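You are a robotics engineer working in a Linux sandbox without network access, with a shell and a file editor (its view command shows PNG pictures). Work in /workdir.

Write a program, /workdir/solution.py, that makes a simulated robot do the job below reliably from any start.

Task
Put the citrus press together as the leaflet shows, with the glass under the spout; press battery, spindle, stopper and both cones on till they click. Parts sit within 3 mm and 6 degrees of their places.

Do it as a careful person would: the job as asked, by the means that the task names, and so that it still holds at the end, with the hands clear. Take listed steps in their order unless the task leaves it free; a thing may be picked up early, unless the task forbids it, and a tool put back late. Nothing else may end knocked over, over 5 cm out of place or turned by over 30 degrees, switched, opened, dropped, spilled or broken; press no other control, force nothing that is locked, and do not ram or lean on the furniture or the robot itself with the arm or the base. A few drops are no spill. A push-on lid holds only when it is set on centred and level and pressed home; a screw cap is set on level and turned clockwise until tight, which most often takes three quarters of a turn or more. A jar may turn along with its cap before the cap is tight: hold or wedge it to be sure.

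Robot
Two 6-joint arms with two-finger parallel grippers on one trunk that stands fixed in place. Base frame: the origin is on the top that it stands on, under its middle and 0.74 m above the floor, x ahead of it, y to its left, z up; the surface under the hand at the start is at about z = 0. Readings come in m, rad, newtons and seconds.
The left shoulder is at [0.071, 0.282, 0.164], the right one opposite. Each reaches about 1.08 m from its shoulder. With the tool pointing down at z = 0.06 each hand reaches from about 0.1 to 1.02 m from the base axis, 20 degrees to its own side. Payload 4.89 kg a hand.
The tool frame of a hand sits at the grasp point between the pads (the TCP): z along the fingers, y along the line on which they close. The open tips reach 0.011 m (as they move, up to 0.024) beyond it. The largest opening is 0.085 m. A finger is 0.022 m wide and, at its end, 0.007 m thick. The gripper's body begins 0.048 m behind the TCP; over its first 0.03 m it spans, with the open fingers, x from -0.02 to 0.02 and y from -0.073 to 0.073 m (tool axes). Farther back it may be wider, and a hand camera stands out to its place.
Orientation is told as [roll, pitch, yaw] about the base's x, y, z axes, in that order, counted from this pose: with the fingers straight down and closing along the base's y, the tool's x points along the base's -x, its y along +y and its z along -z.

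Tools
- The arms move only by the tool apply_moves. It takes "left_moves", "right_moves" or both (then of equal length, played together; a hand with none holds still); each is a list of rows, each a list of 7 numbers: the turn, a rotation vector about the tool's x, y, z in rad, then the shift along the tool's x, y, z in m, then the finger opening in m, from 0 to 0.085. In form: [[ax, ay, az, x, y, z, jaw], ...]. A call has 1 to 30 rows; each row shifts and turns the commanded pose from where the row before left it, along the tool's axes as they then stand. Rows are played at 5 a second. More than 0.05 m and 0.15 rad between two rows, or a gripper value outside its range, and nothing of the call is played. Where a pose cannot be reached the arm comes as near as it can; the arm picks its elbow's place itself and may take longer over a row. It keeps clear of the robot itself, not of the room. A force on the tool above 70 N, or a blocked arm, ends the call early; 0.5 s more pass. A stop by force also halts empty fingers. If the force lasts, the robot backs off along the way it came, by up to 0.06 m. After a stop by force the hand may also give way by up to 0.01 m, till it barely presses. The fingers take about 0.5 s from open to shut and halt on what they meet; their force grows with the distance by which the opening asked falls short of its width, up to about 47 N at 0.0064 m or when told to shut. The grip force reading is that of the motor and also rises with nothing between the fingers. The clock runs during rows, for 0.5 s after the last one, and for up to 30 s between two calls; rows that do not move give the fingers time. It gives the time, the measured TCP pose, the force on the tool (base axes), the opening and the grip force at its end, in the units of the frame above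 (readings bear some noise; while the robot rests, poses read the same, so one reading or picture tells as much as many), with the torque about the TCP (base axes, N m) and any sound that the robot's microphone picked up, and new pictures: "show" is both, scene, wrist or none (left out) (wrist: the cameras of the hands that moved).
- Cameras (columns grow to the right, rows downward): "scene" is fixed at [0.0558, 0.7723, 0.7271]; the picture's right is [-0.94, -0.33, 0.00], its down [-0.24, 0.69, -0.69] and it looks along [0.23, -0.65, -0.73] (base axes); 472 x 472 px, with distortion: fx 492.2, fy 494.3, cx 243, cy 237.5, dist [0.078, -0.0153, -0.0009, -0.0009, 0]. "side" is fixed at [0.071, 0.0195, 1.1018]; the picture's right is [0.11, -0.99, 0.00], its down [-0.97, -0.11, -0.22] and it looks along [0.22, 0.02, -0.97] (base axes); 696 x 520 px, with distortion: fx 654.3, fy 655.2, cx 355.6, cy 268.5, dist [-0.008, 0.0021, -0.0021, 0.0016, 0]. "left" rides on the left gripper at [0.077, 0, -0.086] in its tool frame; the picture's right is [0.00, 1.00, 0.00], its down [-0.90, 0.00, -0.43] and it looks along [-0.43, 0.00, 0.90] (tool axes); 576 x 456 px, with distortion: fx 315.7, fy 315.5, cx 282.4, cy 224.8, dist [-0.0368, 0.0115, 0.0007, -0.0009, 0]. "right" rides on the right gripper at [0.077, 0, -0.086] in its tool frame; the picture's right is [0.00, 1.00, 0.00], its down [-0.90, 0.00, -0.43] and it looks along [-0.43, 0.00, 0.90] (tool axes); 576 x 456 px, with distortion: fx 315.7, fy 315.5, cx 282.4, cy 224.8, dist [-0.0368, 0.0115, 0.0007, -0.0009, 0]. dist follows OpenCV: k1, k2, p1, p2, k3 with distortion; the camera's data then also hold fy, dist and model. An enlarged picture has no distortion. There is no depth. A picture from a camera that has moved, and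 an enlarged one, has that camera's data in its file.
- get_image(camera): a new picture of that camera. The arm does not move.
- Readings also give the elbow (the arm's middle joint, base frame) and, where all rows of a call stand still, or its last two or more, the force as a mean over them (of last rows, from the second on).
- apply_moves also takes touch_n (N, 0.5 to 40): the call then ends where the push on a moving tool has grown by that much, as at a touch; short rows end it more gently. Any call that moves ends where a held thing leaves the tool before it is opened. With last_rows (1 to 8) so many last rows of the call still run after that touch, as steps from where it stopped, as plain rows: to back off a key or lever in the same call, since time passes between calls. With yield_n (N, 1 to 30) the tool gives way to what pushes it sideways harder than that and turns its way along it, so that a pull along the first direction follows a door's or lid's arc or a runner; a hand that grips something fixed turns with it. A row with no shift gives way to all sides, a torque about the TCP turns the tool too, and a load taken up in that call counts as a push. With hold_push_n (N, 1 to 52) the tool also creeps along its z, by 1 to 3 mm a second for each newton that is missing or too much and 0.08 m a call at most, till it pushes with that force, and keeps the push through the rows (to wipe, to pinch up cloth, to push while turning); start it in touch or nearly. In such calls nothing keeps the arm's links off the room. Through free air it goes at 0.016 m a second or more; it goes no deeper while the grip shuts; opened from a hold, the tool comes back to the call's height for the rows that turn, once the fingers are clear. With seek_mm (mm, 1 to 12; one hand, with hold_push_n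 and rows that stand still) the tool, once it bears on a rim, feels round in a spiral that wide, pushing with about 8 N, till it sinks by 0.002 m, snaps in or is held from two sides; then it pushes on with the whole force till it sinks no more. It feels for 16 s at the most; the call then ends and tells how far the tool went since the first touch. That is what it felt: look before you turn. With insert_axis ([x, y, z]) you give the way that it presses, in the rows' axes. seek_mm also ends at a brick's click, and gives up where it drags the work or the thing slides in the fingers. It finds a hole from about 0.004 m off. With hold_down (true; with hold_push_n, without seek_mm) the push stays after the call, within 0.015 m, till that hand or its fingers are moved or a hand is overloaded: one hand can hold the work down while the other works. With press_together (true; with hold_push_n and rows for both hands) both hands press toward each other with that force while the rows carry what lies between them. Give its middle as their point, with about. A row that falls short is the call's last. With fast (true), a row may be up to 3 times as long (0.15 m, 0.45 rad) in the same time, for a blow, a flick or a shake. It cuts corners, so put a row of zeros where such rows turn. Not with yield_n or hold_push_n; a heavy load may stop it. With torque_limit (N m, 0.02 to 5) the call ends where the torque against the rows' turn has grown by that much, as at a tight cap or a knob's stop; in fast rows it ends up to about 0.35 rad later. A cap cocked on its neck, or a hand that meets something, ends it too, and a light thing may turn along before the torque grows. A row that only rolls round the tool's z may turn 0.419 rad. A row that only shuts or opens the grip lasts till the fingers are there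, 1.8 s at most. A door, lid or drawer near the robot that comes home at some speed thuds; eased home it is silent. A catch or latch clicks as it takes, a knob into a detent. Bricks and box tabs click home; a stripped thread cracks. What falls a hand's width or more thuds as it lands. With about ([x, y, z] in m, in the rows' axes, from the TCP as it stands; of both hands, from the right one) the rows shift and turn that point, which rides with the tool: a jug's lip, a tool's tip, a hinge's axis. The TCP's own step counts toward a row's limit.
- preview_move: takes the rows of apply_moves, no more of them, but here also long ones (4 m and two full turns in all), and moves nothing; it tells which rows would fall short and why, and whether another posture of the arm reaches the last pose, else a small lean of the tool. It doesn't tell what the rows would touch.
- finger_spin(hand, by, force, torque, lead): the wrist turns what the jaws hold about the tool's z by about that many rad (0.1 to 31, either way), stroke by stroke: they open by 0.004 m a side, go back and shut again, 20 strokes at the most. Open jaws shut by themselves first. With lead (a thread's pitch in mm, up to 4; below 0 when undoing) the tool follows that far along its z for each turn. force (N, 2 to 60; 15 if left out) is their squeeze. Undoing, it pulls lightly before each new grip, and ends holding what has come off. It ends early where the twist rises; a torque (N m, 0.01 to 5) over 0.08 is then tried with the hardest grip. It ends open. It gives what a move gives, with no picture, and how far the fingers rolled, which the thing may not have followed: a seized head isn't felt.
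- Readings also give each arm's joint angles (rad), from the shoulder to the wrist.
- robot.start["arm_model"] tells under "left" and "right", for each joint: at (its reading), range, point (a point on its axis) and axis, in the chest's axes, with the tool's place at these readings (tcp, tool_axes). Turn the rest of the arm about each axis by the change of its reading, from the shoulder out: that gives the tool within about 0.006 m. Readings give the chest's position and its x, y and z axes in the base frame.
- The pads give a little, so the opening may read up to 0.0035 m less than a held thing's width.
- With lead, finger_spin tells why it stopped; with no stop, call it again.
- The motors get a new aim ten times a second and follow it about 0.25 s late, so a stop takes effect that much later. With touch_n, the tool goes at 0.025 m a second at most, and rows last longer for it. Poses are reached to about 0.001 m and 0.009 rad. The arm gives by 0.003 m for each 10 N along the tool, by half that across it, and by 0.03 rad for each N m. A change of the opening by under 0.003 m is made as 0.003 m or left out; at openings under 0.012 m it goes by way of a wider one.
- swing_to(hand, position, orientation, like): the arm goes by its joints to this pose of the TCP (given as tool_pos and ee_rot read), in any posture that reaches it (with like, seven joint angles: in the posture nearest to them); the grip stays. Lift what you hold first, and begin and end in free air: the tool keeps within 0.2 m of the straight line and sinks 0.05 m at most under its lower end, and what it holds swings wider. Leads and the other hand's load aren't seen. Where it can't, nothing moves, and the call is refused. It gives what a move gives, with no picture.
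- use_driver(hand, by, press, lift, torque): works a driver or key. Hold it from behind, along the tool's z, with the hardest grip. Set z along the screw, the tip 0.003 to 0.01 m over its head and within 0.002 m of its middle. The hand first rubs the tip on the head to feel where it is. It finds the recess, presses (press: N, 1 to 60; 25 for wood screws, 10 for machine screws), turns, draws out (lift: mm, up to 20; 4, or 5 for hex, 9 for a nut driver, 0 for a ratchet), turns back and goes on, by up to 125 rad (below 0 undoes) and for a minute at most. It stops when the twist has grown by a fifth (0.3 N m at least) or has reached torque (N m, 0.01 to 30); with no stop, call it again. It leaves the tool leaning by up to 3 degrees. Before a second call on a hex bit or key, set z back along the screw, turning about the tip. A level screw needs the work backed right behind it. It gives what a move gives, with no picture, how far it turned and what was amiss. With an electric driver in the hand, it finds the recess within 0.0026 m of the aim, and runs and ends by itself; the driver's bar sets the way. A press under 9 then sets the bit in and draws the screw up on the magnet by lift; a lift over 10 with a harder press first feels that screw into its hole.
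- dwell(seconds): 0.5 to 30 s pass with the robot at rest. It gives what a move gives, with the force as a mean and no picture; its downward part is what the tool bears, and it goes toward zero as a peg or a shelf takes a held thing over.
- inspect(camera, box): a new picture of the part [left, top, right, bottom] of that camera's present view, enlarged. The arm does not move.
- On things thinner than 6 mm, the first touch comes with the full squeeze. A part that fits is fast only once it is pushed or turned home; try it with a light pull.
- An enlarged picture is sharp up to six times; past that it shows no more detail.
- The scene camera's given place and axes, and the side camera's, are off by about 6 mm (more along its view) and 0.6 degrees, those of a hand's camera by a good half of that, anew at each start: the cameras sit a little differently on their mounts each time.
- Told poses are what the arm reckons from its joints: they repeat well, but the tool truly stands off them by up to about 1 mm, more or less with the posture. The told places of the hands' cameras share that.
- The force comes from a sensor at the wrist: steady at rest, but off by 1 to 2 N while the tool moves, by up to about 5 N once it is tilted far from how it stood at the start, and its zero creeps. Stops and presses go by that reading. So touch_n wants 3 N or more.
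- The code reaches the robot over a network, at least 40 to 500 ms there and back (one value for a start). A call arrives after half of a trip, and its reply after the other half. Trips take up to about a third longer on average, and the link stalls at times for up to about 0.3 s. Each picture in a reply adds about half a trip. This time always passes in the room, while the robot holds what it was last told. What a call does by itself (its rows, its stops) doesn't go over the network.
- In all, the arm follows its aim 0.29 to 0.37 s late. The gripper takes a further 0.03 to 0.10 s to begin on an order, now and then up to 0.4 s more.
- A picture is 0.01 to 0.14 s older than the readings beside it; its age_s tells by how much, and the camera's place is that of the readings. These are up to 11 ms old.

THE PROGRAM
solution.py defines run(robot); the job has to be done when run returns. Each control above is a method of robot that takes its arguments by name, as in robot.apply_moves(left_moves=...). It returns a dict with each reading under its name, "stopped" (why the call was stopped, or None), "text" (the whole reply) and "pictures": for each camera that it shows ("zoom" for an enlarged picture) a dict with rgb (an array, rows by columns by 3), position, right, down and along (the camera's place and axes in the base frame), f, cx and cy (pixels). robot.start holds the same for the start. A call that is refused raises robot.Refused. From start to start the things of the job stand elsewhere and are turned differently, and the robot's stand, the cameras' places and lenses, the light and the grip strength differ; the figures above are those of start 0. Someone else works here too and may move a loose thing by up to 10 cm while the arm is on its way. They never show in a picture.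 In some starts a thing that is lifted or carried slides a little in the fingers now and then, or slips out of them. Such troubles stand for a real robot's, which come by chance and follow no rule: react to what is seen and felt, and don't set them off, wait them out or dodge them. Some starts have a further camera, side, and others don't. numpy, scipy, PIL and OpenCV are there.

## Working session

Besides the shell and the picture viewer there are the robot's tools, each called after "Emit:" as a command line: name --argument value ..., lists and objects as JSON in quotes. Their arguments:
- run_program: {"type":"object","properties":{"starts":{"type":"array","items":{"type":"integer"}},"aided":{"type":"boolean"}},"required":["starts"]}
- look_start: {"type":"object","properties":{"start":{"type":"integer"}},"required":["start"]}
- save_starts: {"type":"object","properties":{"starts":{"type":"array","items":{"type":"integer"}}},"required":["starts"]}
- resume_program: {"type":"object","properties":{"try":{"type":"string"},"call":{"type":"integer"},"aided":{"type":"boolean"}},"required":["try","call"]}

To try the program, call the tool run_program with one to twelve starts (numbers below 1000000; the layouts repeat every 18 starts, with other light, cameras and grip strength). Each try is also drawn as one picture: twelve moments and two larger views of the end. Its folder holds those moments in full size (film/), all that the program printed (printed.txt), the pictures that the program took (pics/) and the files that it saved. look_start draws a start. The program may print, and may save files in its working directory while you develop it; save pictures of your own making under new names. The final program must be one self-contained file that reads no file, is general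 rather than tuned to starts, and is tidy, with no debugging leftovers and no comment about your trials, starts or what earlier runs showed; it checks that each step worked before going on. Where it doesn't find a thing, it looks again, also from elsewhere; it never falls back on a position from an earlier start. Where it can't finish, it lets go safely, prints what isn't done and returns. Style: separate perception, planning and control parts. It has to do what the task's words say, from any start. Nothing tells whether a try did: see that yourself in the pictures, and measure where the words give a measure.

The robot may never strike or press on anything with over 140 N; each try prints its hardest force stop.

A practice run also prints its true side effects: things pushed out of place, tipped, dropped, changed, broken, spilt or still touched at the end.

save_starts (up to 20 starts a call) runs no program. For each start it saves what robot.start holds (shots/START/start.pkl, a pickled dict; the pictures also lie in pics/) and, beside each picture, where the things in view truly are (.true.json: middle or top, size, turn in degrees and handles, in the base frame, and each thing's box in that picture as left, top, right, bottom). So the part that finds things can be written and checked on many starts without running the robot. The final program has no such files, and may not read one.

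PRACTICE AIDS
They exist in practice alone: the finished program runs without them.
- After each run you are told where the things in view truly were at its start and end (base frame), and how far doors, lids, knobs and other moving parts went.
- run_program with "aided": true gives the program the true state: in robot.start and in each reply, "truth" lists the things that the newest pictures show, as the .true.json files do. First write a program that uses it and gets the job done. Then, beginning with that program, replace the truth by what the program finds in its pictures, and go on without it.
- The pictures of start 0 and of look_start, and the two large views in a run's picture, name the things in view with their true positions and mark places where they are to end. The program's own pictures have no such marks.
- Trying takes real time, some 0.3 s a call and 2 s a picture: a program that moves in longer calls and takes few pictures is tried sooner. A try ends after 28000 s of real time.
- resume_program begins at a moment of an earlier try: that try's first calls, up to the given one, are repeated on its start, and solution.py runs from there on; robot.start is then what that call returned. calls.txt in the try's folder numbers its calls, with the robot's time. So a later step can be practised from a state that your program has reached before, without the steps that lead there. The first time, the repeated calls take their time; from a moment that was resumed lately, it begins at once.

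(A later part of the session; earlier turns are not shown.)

```bash
cd /workdir/dev; cat s1_geometry.py s2_parts.py
```

```text
import math
from dataclasses import dataclass, field

import cv2
import numpy as np
from scipy.spatial.transform import Rotation

# ======================================================================================
# Geometry: poses and solids
# ======================================================================================

MM = 0.001
X, Y, Z = np.eye(3)
DOWN = np.diag([-1.0, 1.0, -1.0])       # tool axes with the fingers straight down
HANDS = ("left", "right")


def rot(vector):
    return cv2.Rodrigues(np.asarray(vector, float))[0]


def rotvec(matrix):
    return Rotation.from_matrix(matrix).as_rotvec()


def unit(v):
    v = np.asarray(v, float)
    return v / np.maximum(np.linalg.norm(v, axis=-1, keepdims=True), 1e-12)


def wrap(angle):
    return (angle + np.pi) % (2 * np.pi) - np.pi


def frame(position=(0, 0, 0), axes=np.eye(3)):
    pose = np.eye(4)
    pose[:3, :3], pose[:3, 3] = axes, position
    return pose


def inv(pose):
    return frame(-pose[:3, :3].T @ pose[:3, 3], pose[:3, :3].T)


def apply(pose, points):
    return np.asarray(points, float) @ pose[:3, :3].T + pose[:3, 3]


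def shifted(pose, offset):
    return frame(pose[:3, 3] + offset, pose[:3, :3])


def turned(pose, vector, about):
    """The pose after a turn by a rotation vector about a point, both in the outer frame."""
    turn = rot(vector)
    return frame(about + turn @ (pose[:3, 3] - about), turn @ pose[:3, :3])


def angle_between(a, b):
    return math.atan2(np.linalg.norm(np.cross(a, b)), np.dot(a, b))


def turn_between(a, b):
    """The shortest rotation vector that takes direction a to direction b."""
    axis = np.cross(a, b)
    if np.linalg.norm(axis) < 1e-9:
        axis = np.cross(a, X if abs(a[0]) < 0.9 else Y)
    return unit(axis) * angle_between(a, b)


def heading(vector):
    return math.atan2(vector[1], vector[0])


def gap(a, b):
    """Distance and angle between two poses."""
    return np.linalg.norm(a[:3, 3] - b[:3, 3]), np.linalg.norm(rotvec(a[:3, :3].T @ b[:3, :3]))


def between(a, b, share):
    turn = rot(share * rotvec(b[:3, :3] @ a[:3, :3].T))
    return frame(a[:3, 3] + share * (b[:3, 3] - a[:3, 3]), turn @ a[:3, :3])


def along_line(a, b, spacing):
    count = max(1, int(np.linalg.norm(b - a) / spacing))
    return a + np.outer((np.arange(count) + 0.5) / count, b - a)


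def polygon_distance(points, corners):
    """Signed distance of 2D points from a closed polygon, below zero inside."""
    sides = np.roll(corners, -1, 0) - corners
    rel = points[:, None] - corners
    share = np.clip((rel * sides).sum(2) / np.maximum((sides ** 2).sum(1), 1e-12), 0, 1)
    distance = np.sqrt(((rel - share[..., None] * sides) ** 2).sum(2).min(1))
    straddles = (rel[..., 1] < 0) != (rel[..., 1] < sides[:, 1])
    beside = (rel[..., 0] * sides[:, 1] - rel[..., 1] * sides[:, 0]) * sides[:, 1] < 0
    return np.where((straddles & beside).sum(1) % 2 == 1, -distance, distance)


class Lathe:
    """A solid of revolution about z.

    profile: its (radius, height) corners in mm, counter-clockwise. creases: the corners that
    show as a line even where they aren't on the silhouette. notch: half the angle of a gap at +x.
    """

    def __init__(self, profile, creases=(), centre=(0, 0), notch=0.0):
        self.profile = np.array(profile, float) * MM
        self.creases, self.notch = creases, notch
        self.centre = np.array([*centre, 0.0]) * MM
        self.sides = np.roll(self.profile, -1, 0) - self.profile
        self.normals = unit(self.sides[:, ::-1] * [1, -1])

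    def outline(self, eye, spacing):
        """Points on the edges seen from eye: places, tangents, outward normals, silhouette flags."""
        eye = eye - self.centre
        reach, bearing = math.hypot(eye[0], eye[1]), heading(eye)
        pieces = []
        for k, (r, z) in enumerate(self.profile):
            if r <= 0:
                continue
            count = max(8, int(2 * np.pi * r / spacing))
            angles = (np.arange(count) + 0.5) * 2 * np.pi / count
            before, after = self.normals[k - 1], self.normals[k]
            ray = np.stack([reach * np.cos(angles - bearing) - r, np.full(count, eye[2] - z)], 1)
            convex = before[0] * after[1] - before[1] * after[0] > 0
            silhouette = ((ray @ before > 0) != (ray @ after > 0)) & convex
            keep = silhouette | ((k in self.creases) & (ray @ before > 0) & (ray @ after > 0))
            out = np.stack([np.cos(angles), np.sin(angles), np.zeros(count)], 1)[keep]
            middle = unit(before + after)
            pieces.append((r * out + z * Z, np.cross(Z, out), middle[0] * out + middle[1] * Z,
                           silhouette[keep]))
        for (r, z), side, (nr, nz) in zip(self.profile, self.sides, self.normals):
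            if nr < 1e-3 or np.linalg.norm(side) < spacing / 2:
                continue
            cosine = (nr * r - nz * (eye[2] - z)) / (nr * reach + 1e-12)
            for sign in (1, -1) if abs(cosine) < 1 else ():
                angle = bearing + sign * math.acos(cosine)
                out = np.array([math.cos(angle), math.sin(angle), 0])
                start, step = r * out + z * Z, side[0] * out + side[1] * Z
                places = along_line(start, start + step, spacing)
                ones = np.ones((len(places), 1))
                pieces.append((places, ones * unit(step), ones * (nr * out + nz * Z), ones[:, 0] > 0))
        places, tangents, normals, silhouette = (np.concatenate(a) for a in zip(*pieces))
        keep = np.abs(np.arctan2(places[:, 1], places[:, 0])) >= self.notch
        return places[keep] + self.centre, tangents[keep], normals[keep], silhouette[keep]

    def hides(self, points, eye):
        start, ray = (points - self.centre)[:, None], (eye - points)[:, None]
        (r0, z0), (nr, nz) = self.profile.T, self.normals.T
        flat = np.abs(nr) < 1e-6
        p, q = nr * r0 - nz * (start[..., 2] - z0), -nz * ray[..., 2]
        a = nr ** 2 * (ray[..., :2] ** 2).sum(2) - q * q
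        b = nr ** 2 * (ray[..., :2] * start[..., :2]).sum(2) - p * q
        c = nr ** 2 * (start[..., :2] ** 2).sum(2) - p * p
        disc = np.where(flat, 0.0, b * b - a * c)
        root, hidden = np.sqrt(np.maximum(disc, 0)), np.zeros(len(points), bool)
        for sign in (1, -1):
            t = (sign * root - b) / np.where(np.abs(a) < 1e-14, 1e-14, a)
            hit = start + t[..., None] * ray
            dr, dz = np.hypot(hit[..., 0], hit[..., 1]) - r0, hit[..., 2] - z0
            share = (dr * self.sides[:, 0] + dz * self.sides[:, 1]) / (self.sides ** 2).sum(1)
            on_side = (disc >= 0) & (share >= 0) & (share <= 1) & (np.abs(dr * nr + dz * nz) < 1e-5)
            hidden |= (on_side & (t > 0) & (t < 1)).any(1)
        return hidden

    def distance(self, points):
        rel = points - self.centre
        return polygon_distance(np.stack([np.hypot(rel[:, 0], rel[:, 1]), rel[:, 2]], 1), self.profile)

    def corners(self):
        angles = np.linspace(0, 2 * np.pi, 24, endpoint=False)
        out = np.stack([np.cos(angles), np.sin(angles), 0 * angles], 1)
        return np.concatenate([r * out + z * Z for r, z in self.profile if r > 0]) + self.centre


class Prism:
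    """A convex upright prism: corners in mm, counter-clockwise, between two heights."""

    def __init__(self, corners, bottom, top, creases=True):
        self.plan, self.bottom, self.top = np.array(corners, float) * MM, bottom * MM, top * MM
        self.creases = creases
        sides = np.roll(self.plan, -1, 0) - self.plan
        walls = unit(np.c_[sides[:, 1], -sides[:, 0], np.zeros(len(sides))])
        self.normals = np.r_[walls, [Z, -Z]]
        self.offsets = np.r_[(walls[:, :2] * self.plan).sum(1), self.top, -self.bottom]

    def outline(self, eye, spacing):
        count, pieces = len(self.plan), []
        facing = self.normals @ eye > self.offsets
        for k in range(count):
            a, b = self.plan[k], self.plan[(k + 1) % count]
            for start, end, other in (((*a, self.top), (*b, self.top), count),
                                      ((*a, self.bottom), (*b, self.bottom), count + 1),
                                      ((*a, self.bottom), (*a, self.top), (k - 1) % count)):
                silhouette = facing[k] != facing[other]
                if silhouette or (self.creases and facing[k]):
                    start, end = np.array(start), np.array(end)
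                    places = along_line(start, end, spacing)
                    ones = np.ones((len(places), 1))
                    pieces.append((places, ones * unit(end - start),
                                   ones * unit(self.normals[k] + self.normals[other]),
                                   np.full(len(places), silhouette)))
        return tuple(np.concatenate(a) for a in zip(*pieces))

    def hides(self, points, eye):
        rate = (eye - points) @ self.normals.T
        t = (self.offsets - points @ self.normals.T) / np.where(np.abs(rate) < 1e-12, 1e-12, rate)
        enter, leave = np.where(rate < 0, t, 0).max(1), np.where(rate >= 0, t, 1).min(1)
        return np.maximum(enter, 0) < np.minimum(leave, 1)

    def distance(self, points):
        beyond = points @ self.normals.T - self.offsets
        side, end = beyond[:, :-2].max(1), beyond[:, -2:].max(1)
        return np.hypot(np.maximum(side, 0), np.maximum(end, 0)) + np.minimum(np.maximum(side, end), 0)

    def corners(self):
        rim = np.concatenate([np.linspace(a, b, 3, endpoint=False)
                              for a, b in zip(self.plan, np.roll(self.plan, -1, 0))])
        return np.concatenate([np.c_[rim, np.full(len(rim), z)] for z in (self.bottom, self.top)])


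def box(xs, ys, zs, creases=True):
    return Prism([(xs[0], ys[0]), (xs[1], ys[0]), (xs[1], ys[1]), (xs[0], ys[1])], *zs, creases)


def cylinder(radius, bottom, top, **more):
    return Lathe([(0, bottom), (radius, bottom), (radius, top), (0, top)], **more)


class Shape:
    """A union of solids in a frame of its own."""

    def __init__(self, *solids, opaque=True):
        self.solids, self.opaque = solids, opaque
        self.points = np.concatenate([s.corners() for s in solids])
        self.middle = (self.points.min(0) + self.points.max(0)) / 2
        self.radius = np.linalg.norm(self.points - self.middle, axis=1).max()

    def outline(self, eye, spacing):
        places, tangents, normals, silhouette = (
            np.concatenate(a) for a in zip(*(s.outline(eye, spacing) for s in self.solids)))
        keep = ~self.hides(places + 0.2 * MM * normals, eye)
        return places[keep], tangents[keep], normals[keep], silhouette[keep]

    def hides(self, points, eye):
        hidden = np.zeros(len(points), bool)
        for solid in self.solids if self.opaque else ():
            hidden |= solid.hides(points, eye)
        return hidden

    def distance(self, points):
        return np.min([s.distance(points) for s in self.solids], 0)


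# ======================================================================================
# The press and its parts (mm). Each part's frame has z up and its origin at the foot, as assembled.
# ======================================================================================

BOARD_TOP = 8 * MM
SOCKETS = ((-82, -88), (-82, 32))       # two empty holders on one of the boards

FOOT = [(-95.5, -22), (-93.5, -31), (-86, -39), (-30, -65), (30, -65), (122, -41.5), (133, -34),
        (137.5, -22)]
FOOT += [(x, -y) for x, y in reversed(FOOT)]

BASE = Shape(
    Prism(FOOT, 0.5, 11.5, creases=False),
    cylinder(60.9, 11.5, 99.7, creases=(1,)),
    Lathe([(57, 99.7), (60.9, 99.7), (60.9, 105.4), (57, 105.4)], creases=(2, 3), notch=0.2),
    Lathe([(5.3, 99.7), (12.9, 99.7), (12.9, 105.4), (6.2, 105.4), (5.3, 104.5)], creases=(1, 4)),
    box((60, 69.8), (-9, 9), (93, 99.7)),
    box((-89.7, -86.2), (-24, 24), (11.5, 43.5), creases=False),
    box((-64.8, -61.3), (-24, 24), (11.5, 43.5), creases=False),
    box((-89.7, -61.3), (20.7, 24), (11.5, 43.5), creases=False),
    box((-89.7, -61.3), (-24, -20.7), (11.5, 43.5), creases=False),
    Lathe([(34.7, 11.5), (37, 11.5), (37, 14.7), (34.7, 14.7)], creases=(3,), centre=(100, 0)))

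LEAFLET = Shape(Prism([(0, 0), (190, 0), (190, 262), (186, 265)], -210, 210))
LEAFLET_UPRIGHT = frame(axes=np.array([[1.0, 0, 0], [0, 0, -1], [0, 1, 0]]))
BOARD = Shape(box((-125, 125), (-145, 145), (0, 8), creases=False))
SOCKET = Shape(Lathe([(5.5, 0), (15, 0), (12.5, 13.5), (5.5, 13.5)], creases=(2, 3)))


@dataclass(frozen=True)
class Grip:
    """A place on a part that the pads can pinch (mm)."""
    width: float
    low: float                  # the pads may cover the part from this height ...
    high: float                 # ... to this one
    wall: float = 0.0           # radius of the wall that is pinched; 0 for a grip right across
    azimuths: tuple = ()        # closing directions in degrees; none where any will do
    pitches: tuple = (0,)       # angles of the fingers from the part's downward axis, in degrees
    squeeze: float = 7.0        # how far the opening asked falls short of the width
    cost: float = 0.0


@dataclass(frozen=True)
class Part:
    name: str
    shape: Shape
    seat: tuple                 # place of its origin in the base's frame (mm)
    grips: tuple
    colour: str                 # what tells it from the table
    rests: tuple = (0,)         # tilts of its axis at which it lies still, in degrees
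    symmetry: int = 0           # how many turns about z look alike; 0 for a round part
    entry: float = 10.0         # how far above its seat it first meets the press (mm)
    clicks: bool = False
    turns_over: bool = False    # alike either way up

    @property
    def height(self):
        return self.shape.points[:, 2].max()


ANY_PITCH = tuple(range(-180, 180, 15))
LEANING = (0, -10, 10, -16, 16, -22, 22)

PARTS = (
    Part("battery", Shape(box((-10, 10), (-20, 20), (0, 52), creases=False),
                          box((-10, 10), (-20, 20), (52, 64), creases=False)),
         (-75.5, 0, 12),
         (Grip(40, 42, 64, azimuths=(90, 270), pitches=ANY_PITCH),
          Grip(40, 21, 43, azimuths=(90, 270), pitches=ANY_PITCH, cost=1),
          Grip(20, 42, 64, azimuths=(0, 180), pitches=ANY_PITCH, cost=1)),
         "blue", rests=(0, 90, 180), symmetry=2, entry=32, clicks=True),
    Part("drip dish", Shape(Lathe([(0, 0), (32.2, 0), (32.9, 12.7), (30.1, 12.7), (30.1, 2.8), (0, 2.8)],
                                  creases=(2, 3, 4))),
         (100, 0, 12), (Grip(66, 4.5, 13, pitches=LEANING),), "steel", entry=3),
    Part("glass", Shape(Lathe([(0, 0), (26, 0), (27.8, 71.6), (25, 71.6), (23, 6), (0, 6)], creases=(2, 3)),
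                        cylinder(23, 5.9, 6), opaque=False),
         (100, 0, 15), (Grip(55, 48, 72, pitches=ANY_PITCH, squeeze=4),), "glass",
         rests=(0, 91.5), entry=10),
    Part("spindle", Shape(Lathe([(0, 0), (3.8, 0), (4.9, 1.1), (4.9, 18), (8.9, 18), (8.9, 23), (5, 23),
                                 (5, 60.5), (3.5, 62), (0, 62)], creases=(1, 4, 5, 8))),
         (0, 0, 88), (Grip(10, 34, 62, pitches=ANY_PITCH),), "steel",
         rests=(96, 0), entry=18, clicks=True),
    Part("seal ring", Shape(Lathe([(14.5, 0), (18, 0), (19, 1), (19, 7.7), (17.9, 8.8), (14.5, 8.8)],
                                  creases=(5,))),
         (0, 0, 100), (Grip(38, 1.8, 9, pitches=LEANING, squeeze=3),), "red", entry=6, turns_over=True),
    Part("collector", Shape(
        Lathe([(20, 0), (55.8, 0), (55.8, 33.6), (52.9, 33.6), (52.9, 3), (22.9, 3), (22.9, 10.8),
               (14.1, 17.4), (10.9, 17.4), (10.9, 16), (20, 9)], creases=(2, 3, 6, 8)),
        box((55, 72), (-8, 8), (0.3, 9.6)),
        Lathe([(4.9, 0), (8.9, 0), (8.9, 13), (4.9, 13)], creases=(2, 3), centre=(80, 0))),
         (0, 0, 100), (Grip(3.5, 15, 34, wall=54.4),), "cream", symmetry=1, entry=6),
    Part("stopper", Shape(Lathe([(0, 0), (3.4, 0), (4.4, 1), (4.4, 11.2), (9.9, 11.2), (9.9, 22), (8.6, 23.4),
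                                 (0, 23.4)])),
         (80, 0, 102), (Grip(20, 12.5, 24, pitches=ANY_PITCH),), "red",
         rests=(0, 90, 180), entry=11, clicks=True),
    Part("sieve", Shape(Lathe([(12, 0), (48, 0), (51.5, 4), (52, 15), (57.7, 15), (57.7, 27), (54.9, 27),
                               (54.9, 17.5), (49, 17.5), (48, 2.5), (12, 2.5)], creases=(5, 6, 7, 8, 10))),
         (0, 0, 119), (Grip(3.5, 19, 27, wall=56.3),), "steel", entry=15),
    Part("small cone", Shape(Lathe([(0, 0), (25.9, 0), (25.9, 2.3), (21, 2.3), (20.5, 12), (16.4, 22),
                                    (10.3, 30), (2, 37), (0, 37)], creases=(2,))),
         (0, 0, 124), (Grip(42, 4, 14),), "yellow", entry=26, clicks=True),
    Part("large cone", Shape(Lathe([(0, 0), (28.8, 0), (28.6, 8), (26.7, 18), (21.5, 28), (14, 38), (2, 48),
                                    (0, 48)])),
         (0, 0, 127), (Grip(57, 2.5, 14),), "orange", entry=34, clicks=True),
    Part("dust cover", Shape(Lathe([(0, 0), (53.8, 0), (53.8, 21), (42, 35), (25, 46), (0, 47)], creases=(2,)),
                             Lathe([(0, 47), (8.9, 47), (10, 59.8), (7.8, 62), (0, 62)], creases=(2,))),
         (0, 0, 136.5), (Grip(20, 49.5, 62),), "knob", entry=10),
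)
PART = {part.name: part for part in PARTS}


def seat_pose(part, base):
    return base @ frame(np.array(part.seat) * MM)


# ======================================================================================
# The robot's build
# ======================================================================================

JAW_MAX = 0.085
CAMERA_MOUNT = frame((0.077, 0, -0.086), np.array([[0, -0.902, -0.431], [1, 0, 0], [0, -0.431, 0.902]])
                     / [1, math.hypot(0.902, 0.431), math.hypot(0.902, 0.431)])


def tip_reach(opening):
    """How far the fingertips stand beyond the TCP; they swing back as they open."""
    link = 0.06
    return 0.024 - link + math.sqrt(link ** 2 - (opening / 2 - 0.005) ** 2)


def finger_shape(opening):
    """The fingers as solids in the tool frame, for telling what they hide."""
    half, tip = opening / 2 / MM, tip_reach(opening) / MM
    solids = []
    for s in (1, -1):
        solids.append(box((-12, 12), sorted((s * (half - 0.3), s * (half + 9.5))), (tip - 40, tip + 1)))
        solids.append(box((-21, 21), sorted((s * (half + 1), s * (half + 33))), (tip - 75, tip - 33)))
    return Shape(*solids, box((-38, 38), (-40, 40), (-120, -62)))


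def hand_spheres(opening):
    """The gripper and its camera as spheres in the tool frame: x, y, z, radius, margin to keep."""
    half, tip = opening / 2, tip_reach(opening)
    spheres = []
    for s in (1, -1):
        for x in (-0.0105, -0.005, 0, 0.005, 0.0105):
            for back in (0.0005, 0.006, 0.013, 0.022, 0.032):
                spheres += [(x, s * (half + out), tip - back, 0.0005, 0.0008) for out in (0.0005, 0.0075)]
        for x in (-0.007, 0.007):
            spheres += [(x, s * (half + 0.009), tip - 0.034, 0.007, 0.002),
                        (x, s * (half + 0.017), tip - 0.043, 0.007, 0.002),
                        (x, s * (half + 0.025), tip - 0.052, 0.008, 0.002),
                        (x, s * (half / 2 + 0.043), -0.064, 0.012, 0.003), (x, s * 0.052, -0.083, 0.016, 0.003)]
        for x in (-0.012, 0, 0.012):
            spheres += [(x, s * (half + 0.007), tip - 0.046, 0.008, 0.002),
                        (x, s * (half / 2 + 0.01), -0.058, 0.008, 0.002)]
        spheres += [(x, s * 0.018, -0.083, 0.02, 0.003) for x in (-0.014, 0.014)]
    spheres += [(0, 0, -0.108, 0.04, 0.004), (0, 0, -0.135, 0.042, 0.005), (0.05, 0, -0.11, 0.015, 0.006),
                (0.081, 0, -0.095, 0.027, 0.008)]
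    return np.array(spheres)


class Chain:
    """Kinematics of one arm, with the elbow up and the wrist as it stands at the start."""

    UPPER, FORE, OFFSET, WRIST, TOOL = 0.425, 0.392, 0.134, 0.1, 0.242

    def __init__(self, hand, start):
        model = start["arm_model"][hand]
        self.side = 1 if hand == "right" else -1
        self.shoulder = np.array(start["chest position"]) + model["point"][0]
        self.low, self.high = np.delete(np.array(model["range"]), 2, 0).T + [[0.05], [-0.05]]
        self.low[2], self.low[4], self.high[4] = 0.3, 0.3, np.pi - 0.3      # off the singular postures

    def joints_at(self, qs):
        """Sideways axis, elbow, three wrist points and tool poses for rows of joint angles."""
        qs = np.atleast_2d(qs)
        azimuth = self.side * qs[:, :1]
        ahead = np.cos(azimuth) * X + np.sin(azimuth) * Y
        aside = self.side * (np.cos(azimuth) * Y - np.sin(azimuth) * X)

        def leaning(angle):
            return np.sin(angle)[:, None] * ahead + np.cos(angle)[:, None] * Z

        elbow = self.shoulder + self.UPPER * leaning(qs[:, 1])
        first = elbow + self.FORE * leaning(qs[:, 1] + qs[:, 2])
        second = first + self.OFFSET * aside
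        lean = qs[:, 1] + qs[:, 2] - qs[:, 3] + np.pi / 2
        link = leaning(lean)
        third = second + self.WRIST * link
        tz = np.cos(qs[:, 4:5]) * aside + np.sin(qs[:, 4:5]) * leaning(lean + np.pi / 2)
        tx = -np.cos(qs[:, 5:]) * link - self.side * np.sin(qs[:, 5:]) * np.cross(tz, link)
        tools = np.tile(np.eye(4), (len(qs), 1, 1))
        tools[:, :3] = np.stack([tx, np.cross(tz, tx), tz, third + self.TOOL * tz], 2)
        return aside, elbow, first, second, third, tools

    def forward(self, qs):
        return self.joints_at(qs)[-1]

    def inverse(self, poses):
        """Joint angles for tool poses; rows of NaN where there are none."""
        poses = np.reshape(poses, (-1, 4, 4))
        tx, tz = poses[:, :3, 0], poses[:, :3, 2]
        third = poses[:, :3, 3] - self.TOOL * tz - self.shoulder
        reach = np.hypot(third[:, 0], third[:, 1])
        azimuth = (np.arctan2(third[:, 1], third[:, 0])
                   - self.side * np.arcsin(np.minimum(self.OFFSET / reach, 1)))[:, None]
        ahead = np.cos(azimuth) * X + np.sin(azimuth) * Y
        aside = self.side * (np.cos(azimuth) * Y - np.sin(azimuth) * X)
        lean = np.arctan2((tz * ahead).sum(1), tz[:, 2]) - np.pi / 2
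        link = np.sin(lean)[:, None] * ahead + np.cos(lean)[:, None] * Z
        second = third - self.WRIST * link
        out, up = (second * ahead).sum(1), second[:, 2]
        cosine = (out ** 2 + up ** 2 - self.UPPER ** 2 - self.FORE ** 2) / (2 * self.UPPER * self.FORE)
        bend = np.arccos(np.clip(cosine, -1, 1))
        lift = np.arctan2(out, up) - np.arctan2(self.FORE * np.sin(bend), self.UPPER + self.FORE * np.cos(bend))
        qs = np.stack([self.side * azimuth[:, 0], lift, bend, wrap(lift + bend + np.pi / 2 - lean - 1.8) + 1.8,
                       np.arccos(np.clip((tz * aside).sum(1), -1, 1)),
                       self.side * np.arctan2(-(tx * np.cross(tz, link)).sum(1), -(tx * link).sum(1))], 1)
        qs[(reach < self.OFFSET + 0.03) | (qs < self.low).any(1) | (qs > self.high).any(1)] = np.nan
        return qs

    def link_spheres(self, qs):
        """Spheres round the links, from the pedestal out: centres, radii, and the link of each."""
        aside, elbow, first, second, third, tools = self.joints_at(qs)
        shoulder = self.shoulder + 0 * elbow
        link, tz = (third - second) / self.WRIST, tools[:, :3, 2]
        tubes = ((shoulder - 0.13 * Z, shoulder + 0.015 * Z, 0.072, 3, 0),
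                 (shoulder + 0.08 * aside, shoulder + 0.16 * aside, 0.068, 2, 0),
                 (shoulder + 0.138 * aside, elbow + 0.138 * aside, 0.058, 9, 0),
                 (elbow, elbow + 0.16 * aside, 0.066, 4, 1),
                 (elbow + 0.007 * aside, first + 0.007 * aside, 0.047, 9, 1),
                 (first - 0.02 * aside, second, 0.047, 5, 2),
                 (second - 0.03 * link, third, 0.047, 4, 2),
                 (third - 0.03 * tz, third + 0.08 * tz, 0.046, 4, 3))
        centres = np.concatenate([np.linspace(a, b, n, axis=1) for a, b, _, n, _ in tubes], 1)
        counts = [tube[3] for tube in tubes]
        return centres, np.repeat([t[2] for t in tubes], counts), np.repeat([t[4] for t in tubes], counts), tools
```

```bash
cd /workdir/dev; cat s4_planning.py s5_control.py ex2.py cal.py
```

```text
# ======================================================================================
# Planning: what is where, free paths, grasps
# ======================================================================================

PARKED = np.array([0.0, -0.25, 1.15, 0.9, np.pi / 2, 0.0])
STAND = Shape(box((-300, 85), (-55, 55), (0, 150)), box((-400, 10), (-55, 55), (150, 720)),
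              box((-250, 0), (-100, 100), (720, 950)))


class World:
    """What is known of the table: the press, the loose parts and whatever else is in the way."""

    def __init__(self):
        self.base = None
        self.loose = {}                 # name: pose in the robot's frame
        self.fitted = {}                # name: pose in the base's frame
        self.boards, self.sockets = [], []
        self.leaflet = None
        self.right_end, self.left_end, self.far_end = -0.58, 0.68, 0.68

    def press(self):
        """The base and what has been put on it, as shapes with their poses."""
        if self.base is None:
            return []
        return [(BASE, self.base)] + [(PART[n].shape, self.base @ p) for n, p in self.fitted.items()]

    def fixtures(self):
        things = [(STAND, frame())] + [(BOARD, p) for p in self.boards] + [(SOCKET, p) for p in self.sockets]
        if self.leaflet is None:
            return things + [(Shape(box((440, 750), (-600, 600), (0, 270))), frame())]
        return things + [(LEAFLET, self.leaflet @ LEAFLET_UPRIGHT)]

    def obstacles(self, without=(), press=True):
        things = self.fixtures() + [(PART[n].shape, p) for n, p in self.loose.items() if n not in without]
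        if self.base is None:
            return things + [(Shape(box((100, 500), (-600, 600), (0, 120))), frame())]
        return things + (self.press() if press else [])


def clearances(points, room, obstacles):
    """For each point, how much more than its room it has to the table and the obstacles (3 cm at most)."""
    slack = np.minimum(points[:, 2] - room, 0.03)
    for shape, pose in obstacles:
        offsets = points - apply(pose, shape.middle)
        near = np.flatnonzero(np.einsum("ij,ij->i", offsets, offsets) < (shape.radius + room + 0.03) ** 2)
        if len(near):
            local = apply(inv(pose), points[near])
            beyond = np.maximum(shape.points.min(0) - local, local - shape.points.max(0)).max(1)
            close = beyond < room[near] + 0.03
            near = near[close]
            slack[near] = np.minimum(slack[near], shape.distance(local[close]) - room[near])
    return slack


@dataclass
class Load:
    """A part in a hand."""
    part: Part
    in_tool: np.ndarray


class Planner:
    def __init__(self, world, start):
        self.world = world
        self.chains = {hand: Chain(hand, start) for hand in HANDS}
        self.random = np.random.default_rng(0)

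    def hand_slack(self, tools, opening, obstacles, load=None):
        """For each tool pose, the spare room of the gripper and its load; below zero they touch."""
        spheres = hand_spheres(opening)
        centres, room = spheres[:, :3], spheres[:, 3] + spheres[:, 4]
        if load is not None:
            centres = np.r_[centres, apply(load.in_tool, load.part.shape.points)]
            room = np.r_[room, np.zeros(len(load.part.shape.points))]
        tools = np.reshape(tools, (-1, 4, 4))
        points = centres @ tools[:, :3, :3].transpose(0, 2, 1) + tools[:, None, :3, 3]
        slack = clearances(points.reshape(-1, 3), np.tile(room, len(tools)), obstacles)
        return slack.reshape(len(tools), -1).min(1)

    def body(self, hand, qs):
        """Coarse spheres round an arm and its gripper: centres, radii, links (4 is the gripper)."""
        centres, radii, links, tools = self.chains[hand].link_spheres(qs)
        gripper = np.array([(0, 0, -0.11, 0.05), (0.08, 0, -0.095, 0.03), (0, 0.04, -0.06, 0.04),
                            (0, -0.04, -0.06, 0.04), (0, 0.03, -0.005, 0.03), (0, -0.03, -0.005, 0.03)])
        carried = gripper[:, :3] @ tools[:, :3, :3].transpose(0, 2, 1) + tools[:, None, :3, 3]
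        return np.concatenate([centres, carried], 1), np.r_[radii, gripper[:, 3]], np.r_[links, [4] * len(gripper)]

    def arm_slack(self, hand, qs, obstacles, other=PARKED):
        """For each posture, the spare room of the links: to things, walls, themselves and the other arm."""
        qs = np.atleast_2d(qs)
        valid = ~np.isnan(qs[:, 0])
        result = np.full(len(qs), -1.0)
        if not valid.any():
            return result
        centres, radii, links = self.body(hand, qs[valid])
        count = len(centres)

        def apart(a, ra, b, rb):
            distances = np.linalg.norm(a[:, :, None] - b[:, None], axis=3) - ra[:, None] - rb
            return distances.reshape(count, -1).min(1)

        outer = (links > 0) & (links < 4)
        things = clearances(centres[:, outer].reshape(-1, 3), np.tile(radii[outer] + 0.008, count), obstacles)
        walls = np.minimum.reduce([centres[..., 1] - self.world.right_end, self.world.left_end - centres[..., 1],
                                   self.world.far_end - centres[..., 0]]) - radii
        theirs, their_radii, _ = self.body(other_hand(hand), other)
        result[valid] = np.minimum.reduce([
            things.reshape(count, -1).min(1), walls.min(1), apart(centres, radii, theirs, their_radii) - 0.025,
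            apart(centres[:, links >= 2], radii[links >= 2], centres[:, links == 0], radii[links == 0]) - 0.012,
            apart(centres[:, links == 4], radii[links == 4], centres[:, links == 1], radii[links == 1]) - 0.012])
        return result

    def route(self, hand, start, goal, opening, load=None, other=PARKED):
        """Postures to pass on a free way from start to goal, or None."""
        chain = self.chains[hand]
        obstacles = self.world.obstacles(without=[load.part.name] if load else [])

        def slack(qs):
            return np.minimum(self.hand_slack(chain.forward(qs), opening, obstacles, load) - 0.015,
                              self.arm_slack(hand, qs, obstacles, other))

        ends = chain.forward([start, goal])[:, :3, 3]
        tight = np.minimum(slack(np.array([start, goal])), 0) - 0.001

        def free(a, b):
            qs = np.linspace(a, b, 2 + int(np.abs(b - a) @ [30, 30, 22, 14, 10, 5]))
            away = np.linalg.norm(chain.forward(qs)[:, None, :3, 3] - ends, axis=2)
            allowed = np.minimum(tight * np.clip(1.5 - away / 0.12, 0, 1), 0).min(1)
            return bool((slack(qs) >= allowed).all())

        if free(start, goal):
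            return [goal]
        lifted = [chain.inverse(shifted(pose, rise * Z))[0]
                  for rise in (0.06, 0.12, 0.2) for pose in chain.forward([start, goal])]
        middle = chain.forward((start + goal) / 2)[0]
        lifted += [chain.inverse(shifted(middle, rise * Z))[0] for rise in (0.08, 0.16)]
        strays = start + (goal - start) * self.random.random((60, 1)) + self.random.normal(0, 0.35, (60, 6))
        vias = [q for q in lifted + [PARKED] + list(np.clip(strays, chain.low, chain.high))
                if not np.isnan(q[0]) and slack(q[None])[0] >= 0]
        vias.sort(key=lambda q: np.linalg.norm(q - start) + np.linalg.norm(q - goal))
        reached, leading = [], []
        for via in vias:
            from_start, to_goal = free(start, via), free(via, goal)
            if from_start and to_goal:
                return [via, goal]
            for first, second in ([(via, q) for q in leading[:3]] if from_start else
                                  [(q, via) for q in reached[:3]] if to_goal else []):
                if free(first, second):
                    return [first, second, goal]
            reached += [via] * from_start
            leading += [via] * to_goal
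        return None


def other_hand(hand):
    return HANDS[1 - HANDS.index(hand)]


def looking_at(target, azimuth, elevation, distance):
    """The tool pose whose camera sees the target clear of the fingers, from this side and height."""
    along = -(math.cos(elevation) * (math.cos(azimuth) * X + math.sin(azimuth) * Y) + math.sin(elevation) * Z)
    right = math.sin(azimuth) * X - math.cos(azimuth) * Y
    axes = np.stack([right, np.cross(along, right), along], 1) @ rot([-0.22, 0, 0])
    return frame(target - distance * along, axes) @ inv(CAMERA_MOUNT)


# ======================================================================================
# Control: one arm
# ======================================================================================

class Setback(Exception):
    """A step didn't go as planned; it may be tried again."""


class Arm:
    ROW_SHIFT, ROW_TURN = 0.048, 0.145

    def __init__(self, robot, hand, chain):
        self.robot, self.hand, self.chain = robot, hand, chain
        self.jaw = JAW_MAX
        self.load = None
        self.note(robot.start)
        self.aim = self.pose

    def note(self, reply):
        self.reply = reply
        turn = Rotation.from_euler("xyz", reply[f"{self.hand}_ee_rot"]).as_matrix()
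        self.pose = frame(reply[f"{self.hand}_tool_pos"], turn @ DOWN)
        self.joints = np.delete(np.array(reply[f"{self.hand}_joint angles"], float), 2)
        self.force = np.array(reply[f"{self.hand}_force"], float)
        self.opening = reply[f"{self.hand}_opening"]
        return reply

    def play(self, poses, **options):
        """Command a run of tool poses, one a row. Returns why it was stopped, or None."""
        for first in range(0, len(poses), 30):
            rows = []
            for pose in poses[first:first + 30]:
                step = inv(self.aim) @ pose
                rows.append([*rotvec(step[:3, :3]).tolist(), *step[:3, 3].tolist(), float(self.jaw)])
                self.aim = pose
            reply = self.note(self.robot.apply_moves(**{f"{self.hand}_moves": rows}, **options))
            distance, angle = gap(self.aim, self.pose)
            if reply["stopped"] or distance > 0.02 or angle > 0.1:
                self.aim = self.pose
                return reply["stopped"] or "the arm fell short"
        return None

    def line(self, goal, step=ROW_SHIFT, **options):
        distance, angle = gap(self.aim, goal)
        count = max(1, math.ceil(distance / step), math.ceil(angle / self.ROW_TURN))
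        return self.play([between(self.aim, goal, (k + 1) / count) for k in range(count)], **options)

    def follow(self, postures, goal):
        """Go through postures by the joints and end at the tool pose goal."""
        corners = [self.joints, *postures]
        fine = self.chain.forward(np.concatenate([np.linspace(a, b, 2 + int(np.abs(b - a).max() / 0.008))
                                                  for a, b in zip(corners, corners[1:])]))
        poses = [self.aim]
        for last, pose in zip(fine, [*fine[1:], goal]):
            distance, angle = gap(poses[-1], pose)
            if distance > self.ROW_SHIFT or angle > self.ROW_TURN:
                poses.append(last)
        return self.play(poses[1:] + [goal])

import pickle
STATIONS=[(0.26,180,85,.48),(0.26,105,73,.47),(0.26,265,62,.47),(0.26,180,106,.48),(0.0,180,80,.48),(0.0,92,60,.47)]
def run(robot):
    w=World();pl=Planner(w,robot.start);A={h:Arm(robot,h,pl.chains[h]) for h in HANDS};out=[]
    def go(h,T):
        a=A[h];q=a.chain.inverse(T)[0]
        r=pl.route(h,a.joints,q,a.jaw,other=A[other_hand(h)].joints) if not np.isnan(q[0]) else None
        if r is None: print('no route',h,T[:3,3],q,pl.arm_slack(h,q,w.obstacles()));return False
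        s=a.follow(r,T);print(h,len(r),s,np.round(gap(T,a.pose),4),a.reply['time'])
        if s: print(a.reply['text'])
        return True
    for h in HANDS: A[h].line(shifted(A[h].pose,0.1*Z))
    for h in HANDS:
        if not go(h,pl.chains[h].forward(PARKED)[0]): A[h].follow([PARKED],pl.chains[h].forward(PARKED)[0])
    for h in HANDS:
        s=1 if h=='left' else -1
        for y,az,el,d in STATIONS:
            if go(h,looking_at(np.array([0.32,s*y-(0.07 if s<0 and y else 0),0]),s*np.radians(az),np.radians(el),d)):
                p=robot.inspect(camera=h,box=[91,0,475,304])['pictures']['zoom'];out.append(dict(h=h,p=p,T=A[h].pose,jaw=A[h].opening))
        go(h,pl.chains[h].forward(PARKED)[0])
    pickle.dump(out,open('survey.pkl','wb'))
from meas import *
from scipy.optimize import least_squares
sift=cv2.SIFT_create(3000,contrastThreshold=0.015)
def feats(p):
    g=cv2.cvtColor(p['rgb'],cv2.COLOR_RGB2GRAY);k,d=sift.detectAndCompute(g,None)
    if d is None: return None
    uv=np.array([a.pt for a in k])-0.25
    K=np.array([[p['f'],0,p['cx']],[0,p.get('fy',p['f']),p['cy']],[0,0,1]])
    xy=cv2.undistortPoints(uv[:,None],K,p.get('dist',np.zeros(5)))[:,0]
    return np.c_[xy,np.ones(len(xy))],d,told(p),p['f']
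res={}
for h in ('left','right'):
    F=[feats(d[k]) for d in D if d['h']==h for k in ('full','zoom')];F=[f for f in F if f is not None and len(f[0])>10]
    pairs=[];bf=cv2.BFMatcher()
    def err(A,B,a,b,fa,fb):
        ra=a@A[:3,:3].T;rb=b@B[:3,:3].T;t=B[:3,3]-A[:3,3];n=unit(np.cross(ra,rb))
        M=np.stack([ra,-rb,n],2);s=np.linalg.solve(M,np.tile(t,(len(a),1))[...,None])[...,0]
        return s[:,2]/np.hypot(s[:,0]/min(fa,600),s[:,1]/min(fb,600)),s,A[:3,3]+ra*s[:,:1]
    for i in range(len(F)):
        for j in range(i):
            a,b=F[i],F[j]
            if np.linalg.norm(a[2][:3,3]-b[2][:3,3])<0.03: continue
            m=[x[0] for x in bf.knnMatch(a[1],b[1],2) if x[0].distance<0.72*x[1].distance]
            if len(m)<8: continue
            pa=a[0][[x.queryIdx for x in m]];pb=b[0][[x.trainIdx for x in m]]
            e,s,Pw=err(a[2],b[2],pa,pb,a[3],b[3]);ok=(abs(e)<12)&(s[:,0]>0.16)&(s[:,1]>0.16)&(Pw[:,2]>-0.02)&(Pw[:,2]<0.27)&(Pw[:,0]<0.72)&(s[:,0]<0.9)
            if ok.sum()>=8: pairs.append((a[2],b[2],pa[ok][:60],pb[ok][:60],a[3],b[3]))
    f=lambda v:np.concatenate([err(A@d6(v),B@d6(v),*r)[0] for A,B,*r in pairs])
    r=least_squares(f,np.zeros(6),loss='soft_l1',f_scale=1);r=least_squares(f,r.x,loss='cauchy',f_scale=.4)
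    print(h,len(pairs),len(r.fun),np.median(abs(f(np.zeros(6)))),np.median(abs(r.fun)),r.x)
    res.update({f'c{h[0]}{k}':r.x[k] for k in range(6)})
pickle.dump(res,open('cal8.pkl','wb'))
```

```bash
cd /workdir/dev; cat meas.py mont.py m1.py; ls ../start0/pics ../runs ../runs/004_start18; cat ../shots/0/pics/000_side.true.json | head -120
```

```text
# geometry measurement tool
import pickle,sys
from s1_geometry import *
from mont import mont
np.set_printoptions(suppress=True,linewidth=160,precision=2)
def told(p):
    R=np.stack([p['right'],p['down'],p['along']],1);U,_,V=np.linalg.svd(R);return frame(p['position'],U@V)
class V:
    def __init__(s,p,h):
        s.rgb=p['rgb'];s.f,s.cx,s.cy=p['f'],p['cx'],p['cy'];s.told=told(p);s.h=h
        s.img=cv2.GaussianBlur(np.sqrt(s.rgb.astype(np.float32)+10),(0,0),0.8)
    def proj(s,C,P):
        Q=apply(inv(C),P);return Q[:,:2]/Q[:,2:]*s.f+[s.cx,s.cy]
def d6(v): return frame(np.array(v[:3])*MM,rot(np.array(v[3:])*0.005))
def search(v,uv,n,W):
    t=np.stack([-n[:,1],n[:,0]],1);k=np.arange(-W-1,W+1.01,0.5)
    G=uv[:,None,None]+k[None,:,None,None]*n[:,None,None]+np.arange(-3,3.1,1.5)[None,None,:,None]*t[:,None,None]
    G=G.reshape(len(uv),-1,2).astype(np.float32)
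    S=cv2.remap(v.img,G[...,0],G[...,1],cv2.INTER_LINEAR,borderMode=cv2.BORDER_REPLICATE).reshape(len(uv),len(k),5,3).mean(2)
    g=np.linalg.norm(S[:,4:]-S[:,:-4],axis=2);k=k[2:-2]
    pk=np.zeros_like(g);m=(g[:,1:-1]>=g[:,:-2])&(g[:,1:-1]>g[:,2:]);pk[:,1:-1]=np.where(m,g[:,1:-1],0)
    sc=pk/(pk+0.3)*np.exp(-0.5*(k/(W/2))**2);j=np.clip(sc.argmax(1),1,len(k)-2);i=np.arange(len(uv))
    a,b,c=g[i,j-1],g[i,j],g[i,j+1];off=k[j]+0.25*np.clip((a-c)/np.minimum(a-2*b+c,-1e-6),-1,1)
    return off,pk[i,j]/(pk[i,j]+0.3)
def fit(views,build,P,free,Ws=(14,10,8,6,4,3,3,2),spacing=0.002,prior=None,perview=0.3):
    """P dict of params; build(P)->(Shape,pose); cam corrections P['cl0'..]"""
    def cam(v,P): return v.told@d6([P.get(f'c{v.h[0]}{k}',0) for k in range(6)])
    def curves(P):
        sh,T=build(P);out=[]
        for v in views:
            C=cam(v,P);pl,ta,_,_=sh.outline(apply(inv(T),C[:3,3]),spacing);pw=apply(T,pl)
            uv=v.proj(C,pw);t=unit(v.proj(C,pw+1e-4*ta@T[:3,:3].T)-uv);out.append((uv,np.stack([-t[:,1],t[:,0]],1)))
        return out
    from scipy.spatial import cKDTree
    P0=dict(P)
    for W in Ws:
        c0=curves(P);r=[];w=[];J=[[] for _ in free];vi=[]
        for k,(v,(uv,n)) in enumerate(zip(views,c0)):
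            off,ww=search(v,uv,n,W);ins=(uv>6).all(1)&(uv<[v.rgb.shape[1]-6,v.rgb.shape[0]-6]).all(1)
            r.append(off);w.append(ww*ins/(1+(off/(W/3))**2));vi.append(np.full(len(off),k))
        for j,name in enumerate(free):
            Q=dict(P);Q[name]=P.get(name,0)+0.02;c1=curves(Q)
            for (uv,n),(u1,n1) in zip(c0,c1):
                d,i=cKDTree(np.c_[u1,5*np.abs(n1)]).query(np.c_[uv,5*np.abs(n)]);J[j].append(np.where(d<1.0,((u1[i]-uv)*n).sum(1)/0.02,0))
        r=np.concatenate(r);w=np.concatenate(w);vi=np.concatenate(vi);J=np.array([np.concatenate(a) for a in J]).T
        N=np.concatenate([n for _,n in c0]);E=np.zeros((len(r),2*len(views)))
        E[np.arange(len(r)),2*vi]=N[:,0];E[np.arange(len(r)),2*vi+1]=N[:,1];A=np.c_[J,E]
        lam=np.r_[np.full(len(free),2.0),np.full(2*len(views),1/perview**2)]
        dx=np.linalg.solve(A.T@(A*w[:,None])+np.diag(lam),A.T@(w*r))
        for j,name in enumerate(free): P[name]=P.get(name,0)+dx[j]
        for k,v in enumerate(views): v.cx+=dx[len(free)+2*k]*0;v.cy+=dx[len(free)+2*k+1]*0
    print('rms',np.sqrt((w*r*r).sum()/w.sum()).round(2),{k:round(float(P[k]),2) for k in free})
    ims=[]
    for v,(uv,n) in zip(views,curves(P)):
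        im=v.rgb.copy()
        for p in uv: cv2.circle(im,(int(p[0]*8),int(p[1]*8)),6,(0,255,0),-1,cv2.LINE_AA,3)
        ims.append(im)
    return ims
def pose(P,mid=0):
    R=rot([np.radians(P.get('rx',0)),np.radians(P.get('ry',0)),0])@rot([0,0,np.radians(P.get('yaw',0))])@rot([0,np.radians(P.get('tilt',0)),0])
    return frame(np.array([P['x'],P['y'],P.get('z',0)])*MM-R@[0,0,mid*MM],R)
D=pickle.load(open('../runs/003_start8/ex1.pkl','rb'))
def views(*idx): return [V(D[i]['zoom'],D[i]['h']) for i in idx]
import pickle,sys,numpy as np
from PIL import Image, ImageDraw
def mont(ims,labels,out,cols=3,rot=True,gain=1.0,size=None):
    w,h=size or (576,456);rows=(len(ims)+cols-1)//cols
    M=Image.new('RGB',(w*cols,h*rows))
    for k,(a,l) in enumerate(zip(ims,labels)):
        a=(255*(a/255.)**gain).astype(np.uint8)
        im=Image.fromarray(a[::-1,::-1] if rot else a)
        if size: im.thumbnail(size)
        ImageDraw.Draw(im).text((4,4),l,fill=(255,255,0));M.paste(im,((k%cols)*w,(k//cols)*h))
    M.save(out)
if __name__=='__main__':
    D=pickle.load(open(sys.argv[1],'rb'));idx=[int(a) for a in sys.argv[2:]]
    mont([D[i]['zoom']['rgb'] for i in idx],[f"{i} {D[i]['n']} {D[i]['el']} {D[i]['az']}" for i in idx],'/tmp/m.png',gain=0.75)
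from meas import *
def build(P):
    g=type('G',(),P)
    body=cylinder(g.R,g.foot,g.H,creases=(1,))
    rim=Lathe([(g.Ri,g.H),(g.R,g.H),(g.R,g.Ht),(g.Ri,g.Ht)],creases=(2,3),notch=0.2)
    boss=Lathe([(g.rh,g.H),(g.rb,g.H),(g.rb,g.hb),(g.rh,g.hb)],creases=(1,3))
    tab=box((g.R,g.tx),(-g.ty,g.ty),(g.tz,g.H))
    S=[body,rim,boss,tab]
    if P.get('all'):
        S+=[box((g.bx0,g.bx1),(-g.by,g.by),(g.foot,g.bz)),Lathe([(g.ri,g.foot),(g.ro,g.foot),(g.ro,g.rz),(g.ri,g.rz)],creases=(0,1,2,3),centre=(g.rx_,0)),
          Prism([(g.x0,-g.y0),(g.x1,-g.y1),(-g.y2x,-g.y2),(g.y2x,-g.y2),(g.x3,-g.y3),(g.x4,-g.y4),(g.x4,g.y4),(g.x3,g.y3),(g.y2x,g.y2),(-g.y2x,g.y2),(g.x1,g.y1),(g.x0,g.y0)],0,g.foot,creases=False)]
    return Shape(*S),pose(P)
P=dict(x=311,y=84,z=0,yaw=-90,R=60,Ri=56.5,H=100,Ht=106,foot=12,rh=5.5,rb=12.5,hb=105,tx=69,ty=8.5,tz=94,bx0=-91,bx1=-62,by=24.5,bz=46,ri=34,ro=36,rz=15,rx_=98,x0=-98,y0=22,x1=-86,y1=42,y2x=20,y2=66,x3=120,y3=41,x4=136,y4=20)

P.update(pickle.load(open('cal8.pkl','rb')))
vs=views(0,1,2,3,4,5,6,7,8,29,31,33)
cams=[f'c{h}{k}' for h in 'lr' for k in range(6)]
fit(vs,build,P,['x','y','R'],Ws=(30,24,16,12),spacing=.004)
ims=fit(vs,build,P,['x','y','yaw','R','Ri','H','Ht','rh','rb','hb','tx','ty','tz'],Ws=(14,10,8,6,5,4,3,3,2),spacing=.003)
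P['all']=1
vs2=views(0,2,3,9,10,11,14,15,35,39,33)
ims2=fit(vs2,build,P,['foot','bx0','bx1','by','bz','ri','ro','rz','rx_','x0','y0','x1','y1','y2x','y2','x3','y3','x4','y4'],Ws=(20,14,10,8,6,5,4,3,3,2),spacing=.003)
pickle.dump(P,open('/tmp/P.pkl','wb'))
mont([ims[i] for i in (4,5,8)]+[ims2[i] for i in (1,3,4,5,6,7)],['']*9,'/tmp/m.png',gain=.7)
../runs:
002_start11
003_start8
004_start18
004_start19
004_start20
004_start21
004_start22
004_start23
004_start24
004_start25
004_start26

../runs/004_start18:
calls.txt
film
film.png
pics
printed.txt
solution.py
survey.pkl

../start0/pics:
000_left.json
000_left.png
000_right.json
000_right.png
000_scene.json
000_scene.png
000_side.json
000_side.png
{"time_s": 0.0, "things": [{"name": "citrus press base", "centre": [0.329, 0.014, 0.053], "size": [0.234, 0.132, 0.106], "yaw": -7.0, "tilt": 0, "foot_top_z": [0.0, 0.106], "box": [333, 203, 416, 340]}, {"name": "drip dish", "centre": [0.242, -0.261, 0.015], "size": [0.066, 0.066, 0.013], "yaw": 147.0, "tilt": 0, "foot_top_z": [0.008, 0.021], "box": [517, 318, 559, 357]}, {"name": "juice glass", "centre": [0.441, -0.306, 0.044], "size": [0.056, 0.055, 0.072], "yaw": -12.0, "tilt": 0, "foot_top_z": [0.008, 0.08], "box": [553, 197, 599, 241]}, {"name": "seal ring", "centre": [0.215, 0.329, 0.011], "size": [0.038, 0.038, 0.009], "yaw": 4.0, "tilt": 20, "foot_top_z": [-0.001, 0.022], "box": [172, 303, 196, 327]}, {"name": "juice collector", "centre": [0.385, 0.251, 0.025], "size": [0.145, 0.112, 0.034], "yaw": 179.0, "tilt": 0, "foot_top_z": [0.008, 0.042], "box": [210, 178, 278, 264]}, {"name": "pulp sieve", "centre": [0.361, 0.415, 0.022], "size": [0.116, 0.116, 0.027], "yaw": -14.0, "tilt": 0, "foot_top_z": [0.008, 0.035], "box": [111, 190, 181, 258]}, {"name": "dust cover", "centre":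 [0.393, -0.17, 0.039], "size": [0.108, 0.108, 0.062], "yaw": -87.0, "tilt": 0, "foot_top_z": [0.008, 0.07], "box": [456, 211, 522, 276]}, {"name": "battery", "centre": [0.243, -0.358, 0.018], "size": [0.02, 0.04, 0.064], "yaw": 102.0, "tilt": 90, "foot_top_z": [0.008, 0.028], "box": [575, 330, 620, 357]}, {"name": "drive spindle", "centre": [0.403, 0.171, 0.016], "size": [0.018, 0.018, 0.062], "yaw": 16.0, "tilt": 96, "foot_top_z": [0.004, 0.028], "box": [287, 200, 297, 235]}, {"name": "spout stopper", "centre": [0.231, 0.206, 0.02], "size": [0.02, 0.02, 0.024], "yaw": -63.0, "tilt": 0, "foot_top_z": [0.008, 0.032], "box": [249, 306, 263, 319]}, {"name": "small cone", "centre": [0.214, -0.151, 0.027], "size": [0.052, 0.052, 0.037], "yaw": 98.0, "tilt": 0, "foot_top_z": [0.008, 0.045], "box": [454, 332, 485, 363]}, {"name": "large cone", "centre": [0.352, -0.334, 0.032], "size": [0.058, 0.058, 0.048], "yaw": -99.0, "tilt": 0, "foot_top_z": [0.008, 0.056], "box": [565, 260, 602, 295]}, {"name": "citrus press leaflet", "centre": [0.609, 0.02, 0.133], "size": [0.42, 0.193, 0.265], "yaw": -93.0, "tilt": 0, "foot_top_z": [0.0, 0.265], "box": [261, -2, 535, 187]}, {"name": "citrus press parts board", "centre": [0.345, 0.307, 0.011], "size": [0.29, 0.25, 0.022], "yaw": -91.0, "tilt": 0, "foot_top_z": [0.0, 0.022], "box": [112, 165, 303, 325]}, {"name": "citrus press parts board", "centre": [0.336, -0.259, 0.004], "size": [0.29, 0.25, 0.008], "yaw": -87.0, "tilt": 0, "foot_top_z": [0.0, 0.008], "box": [450, 208, 627, 362]}]}
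```

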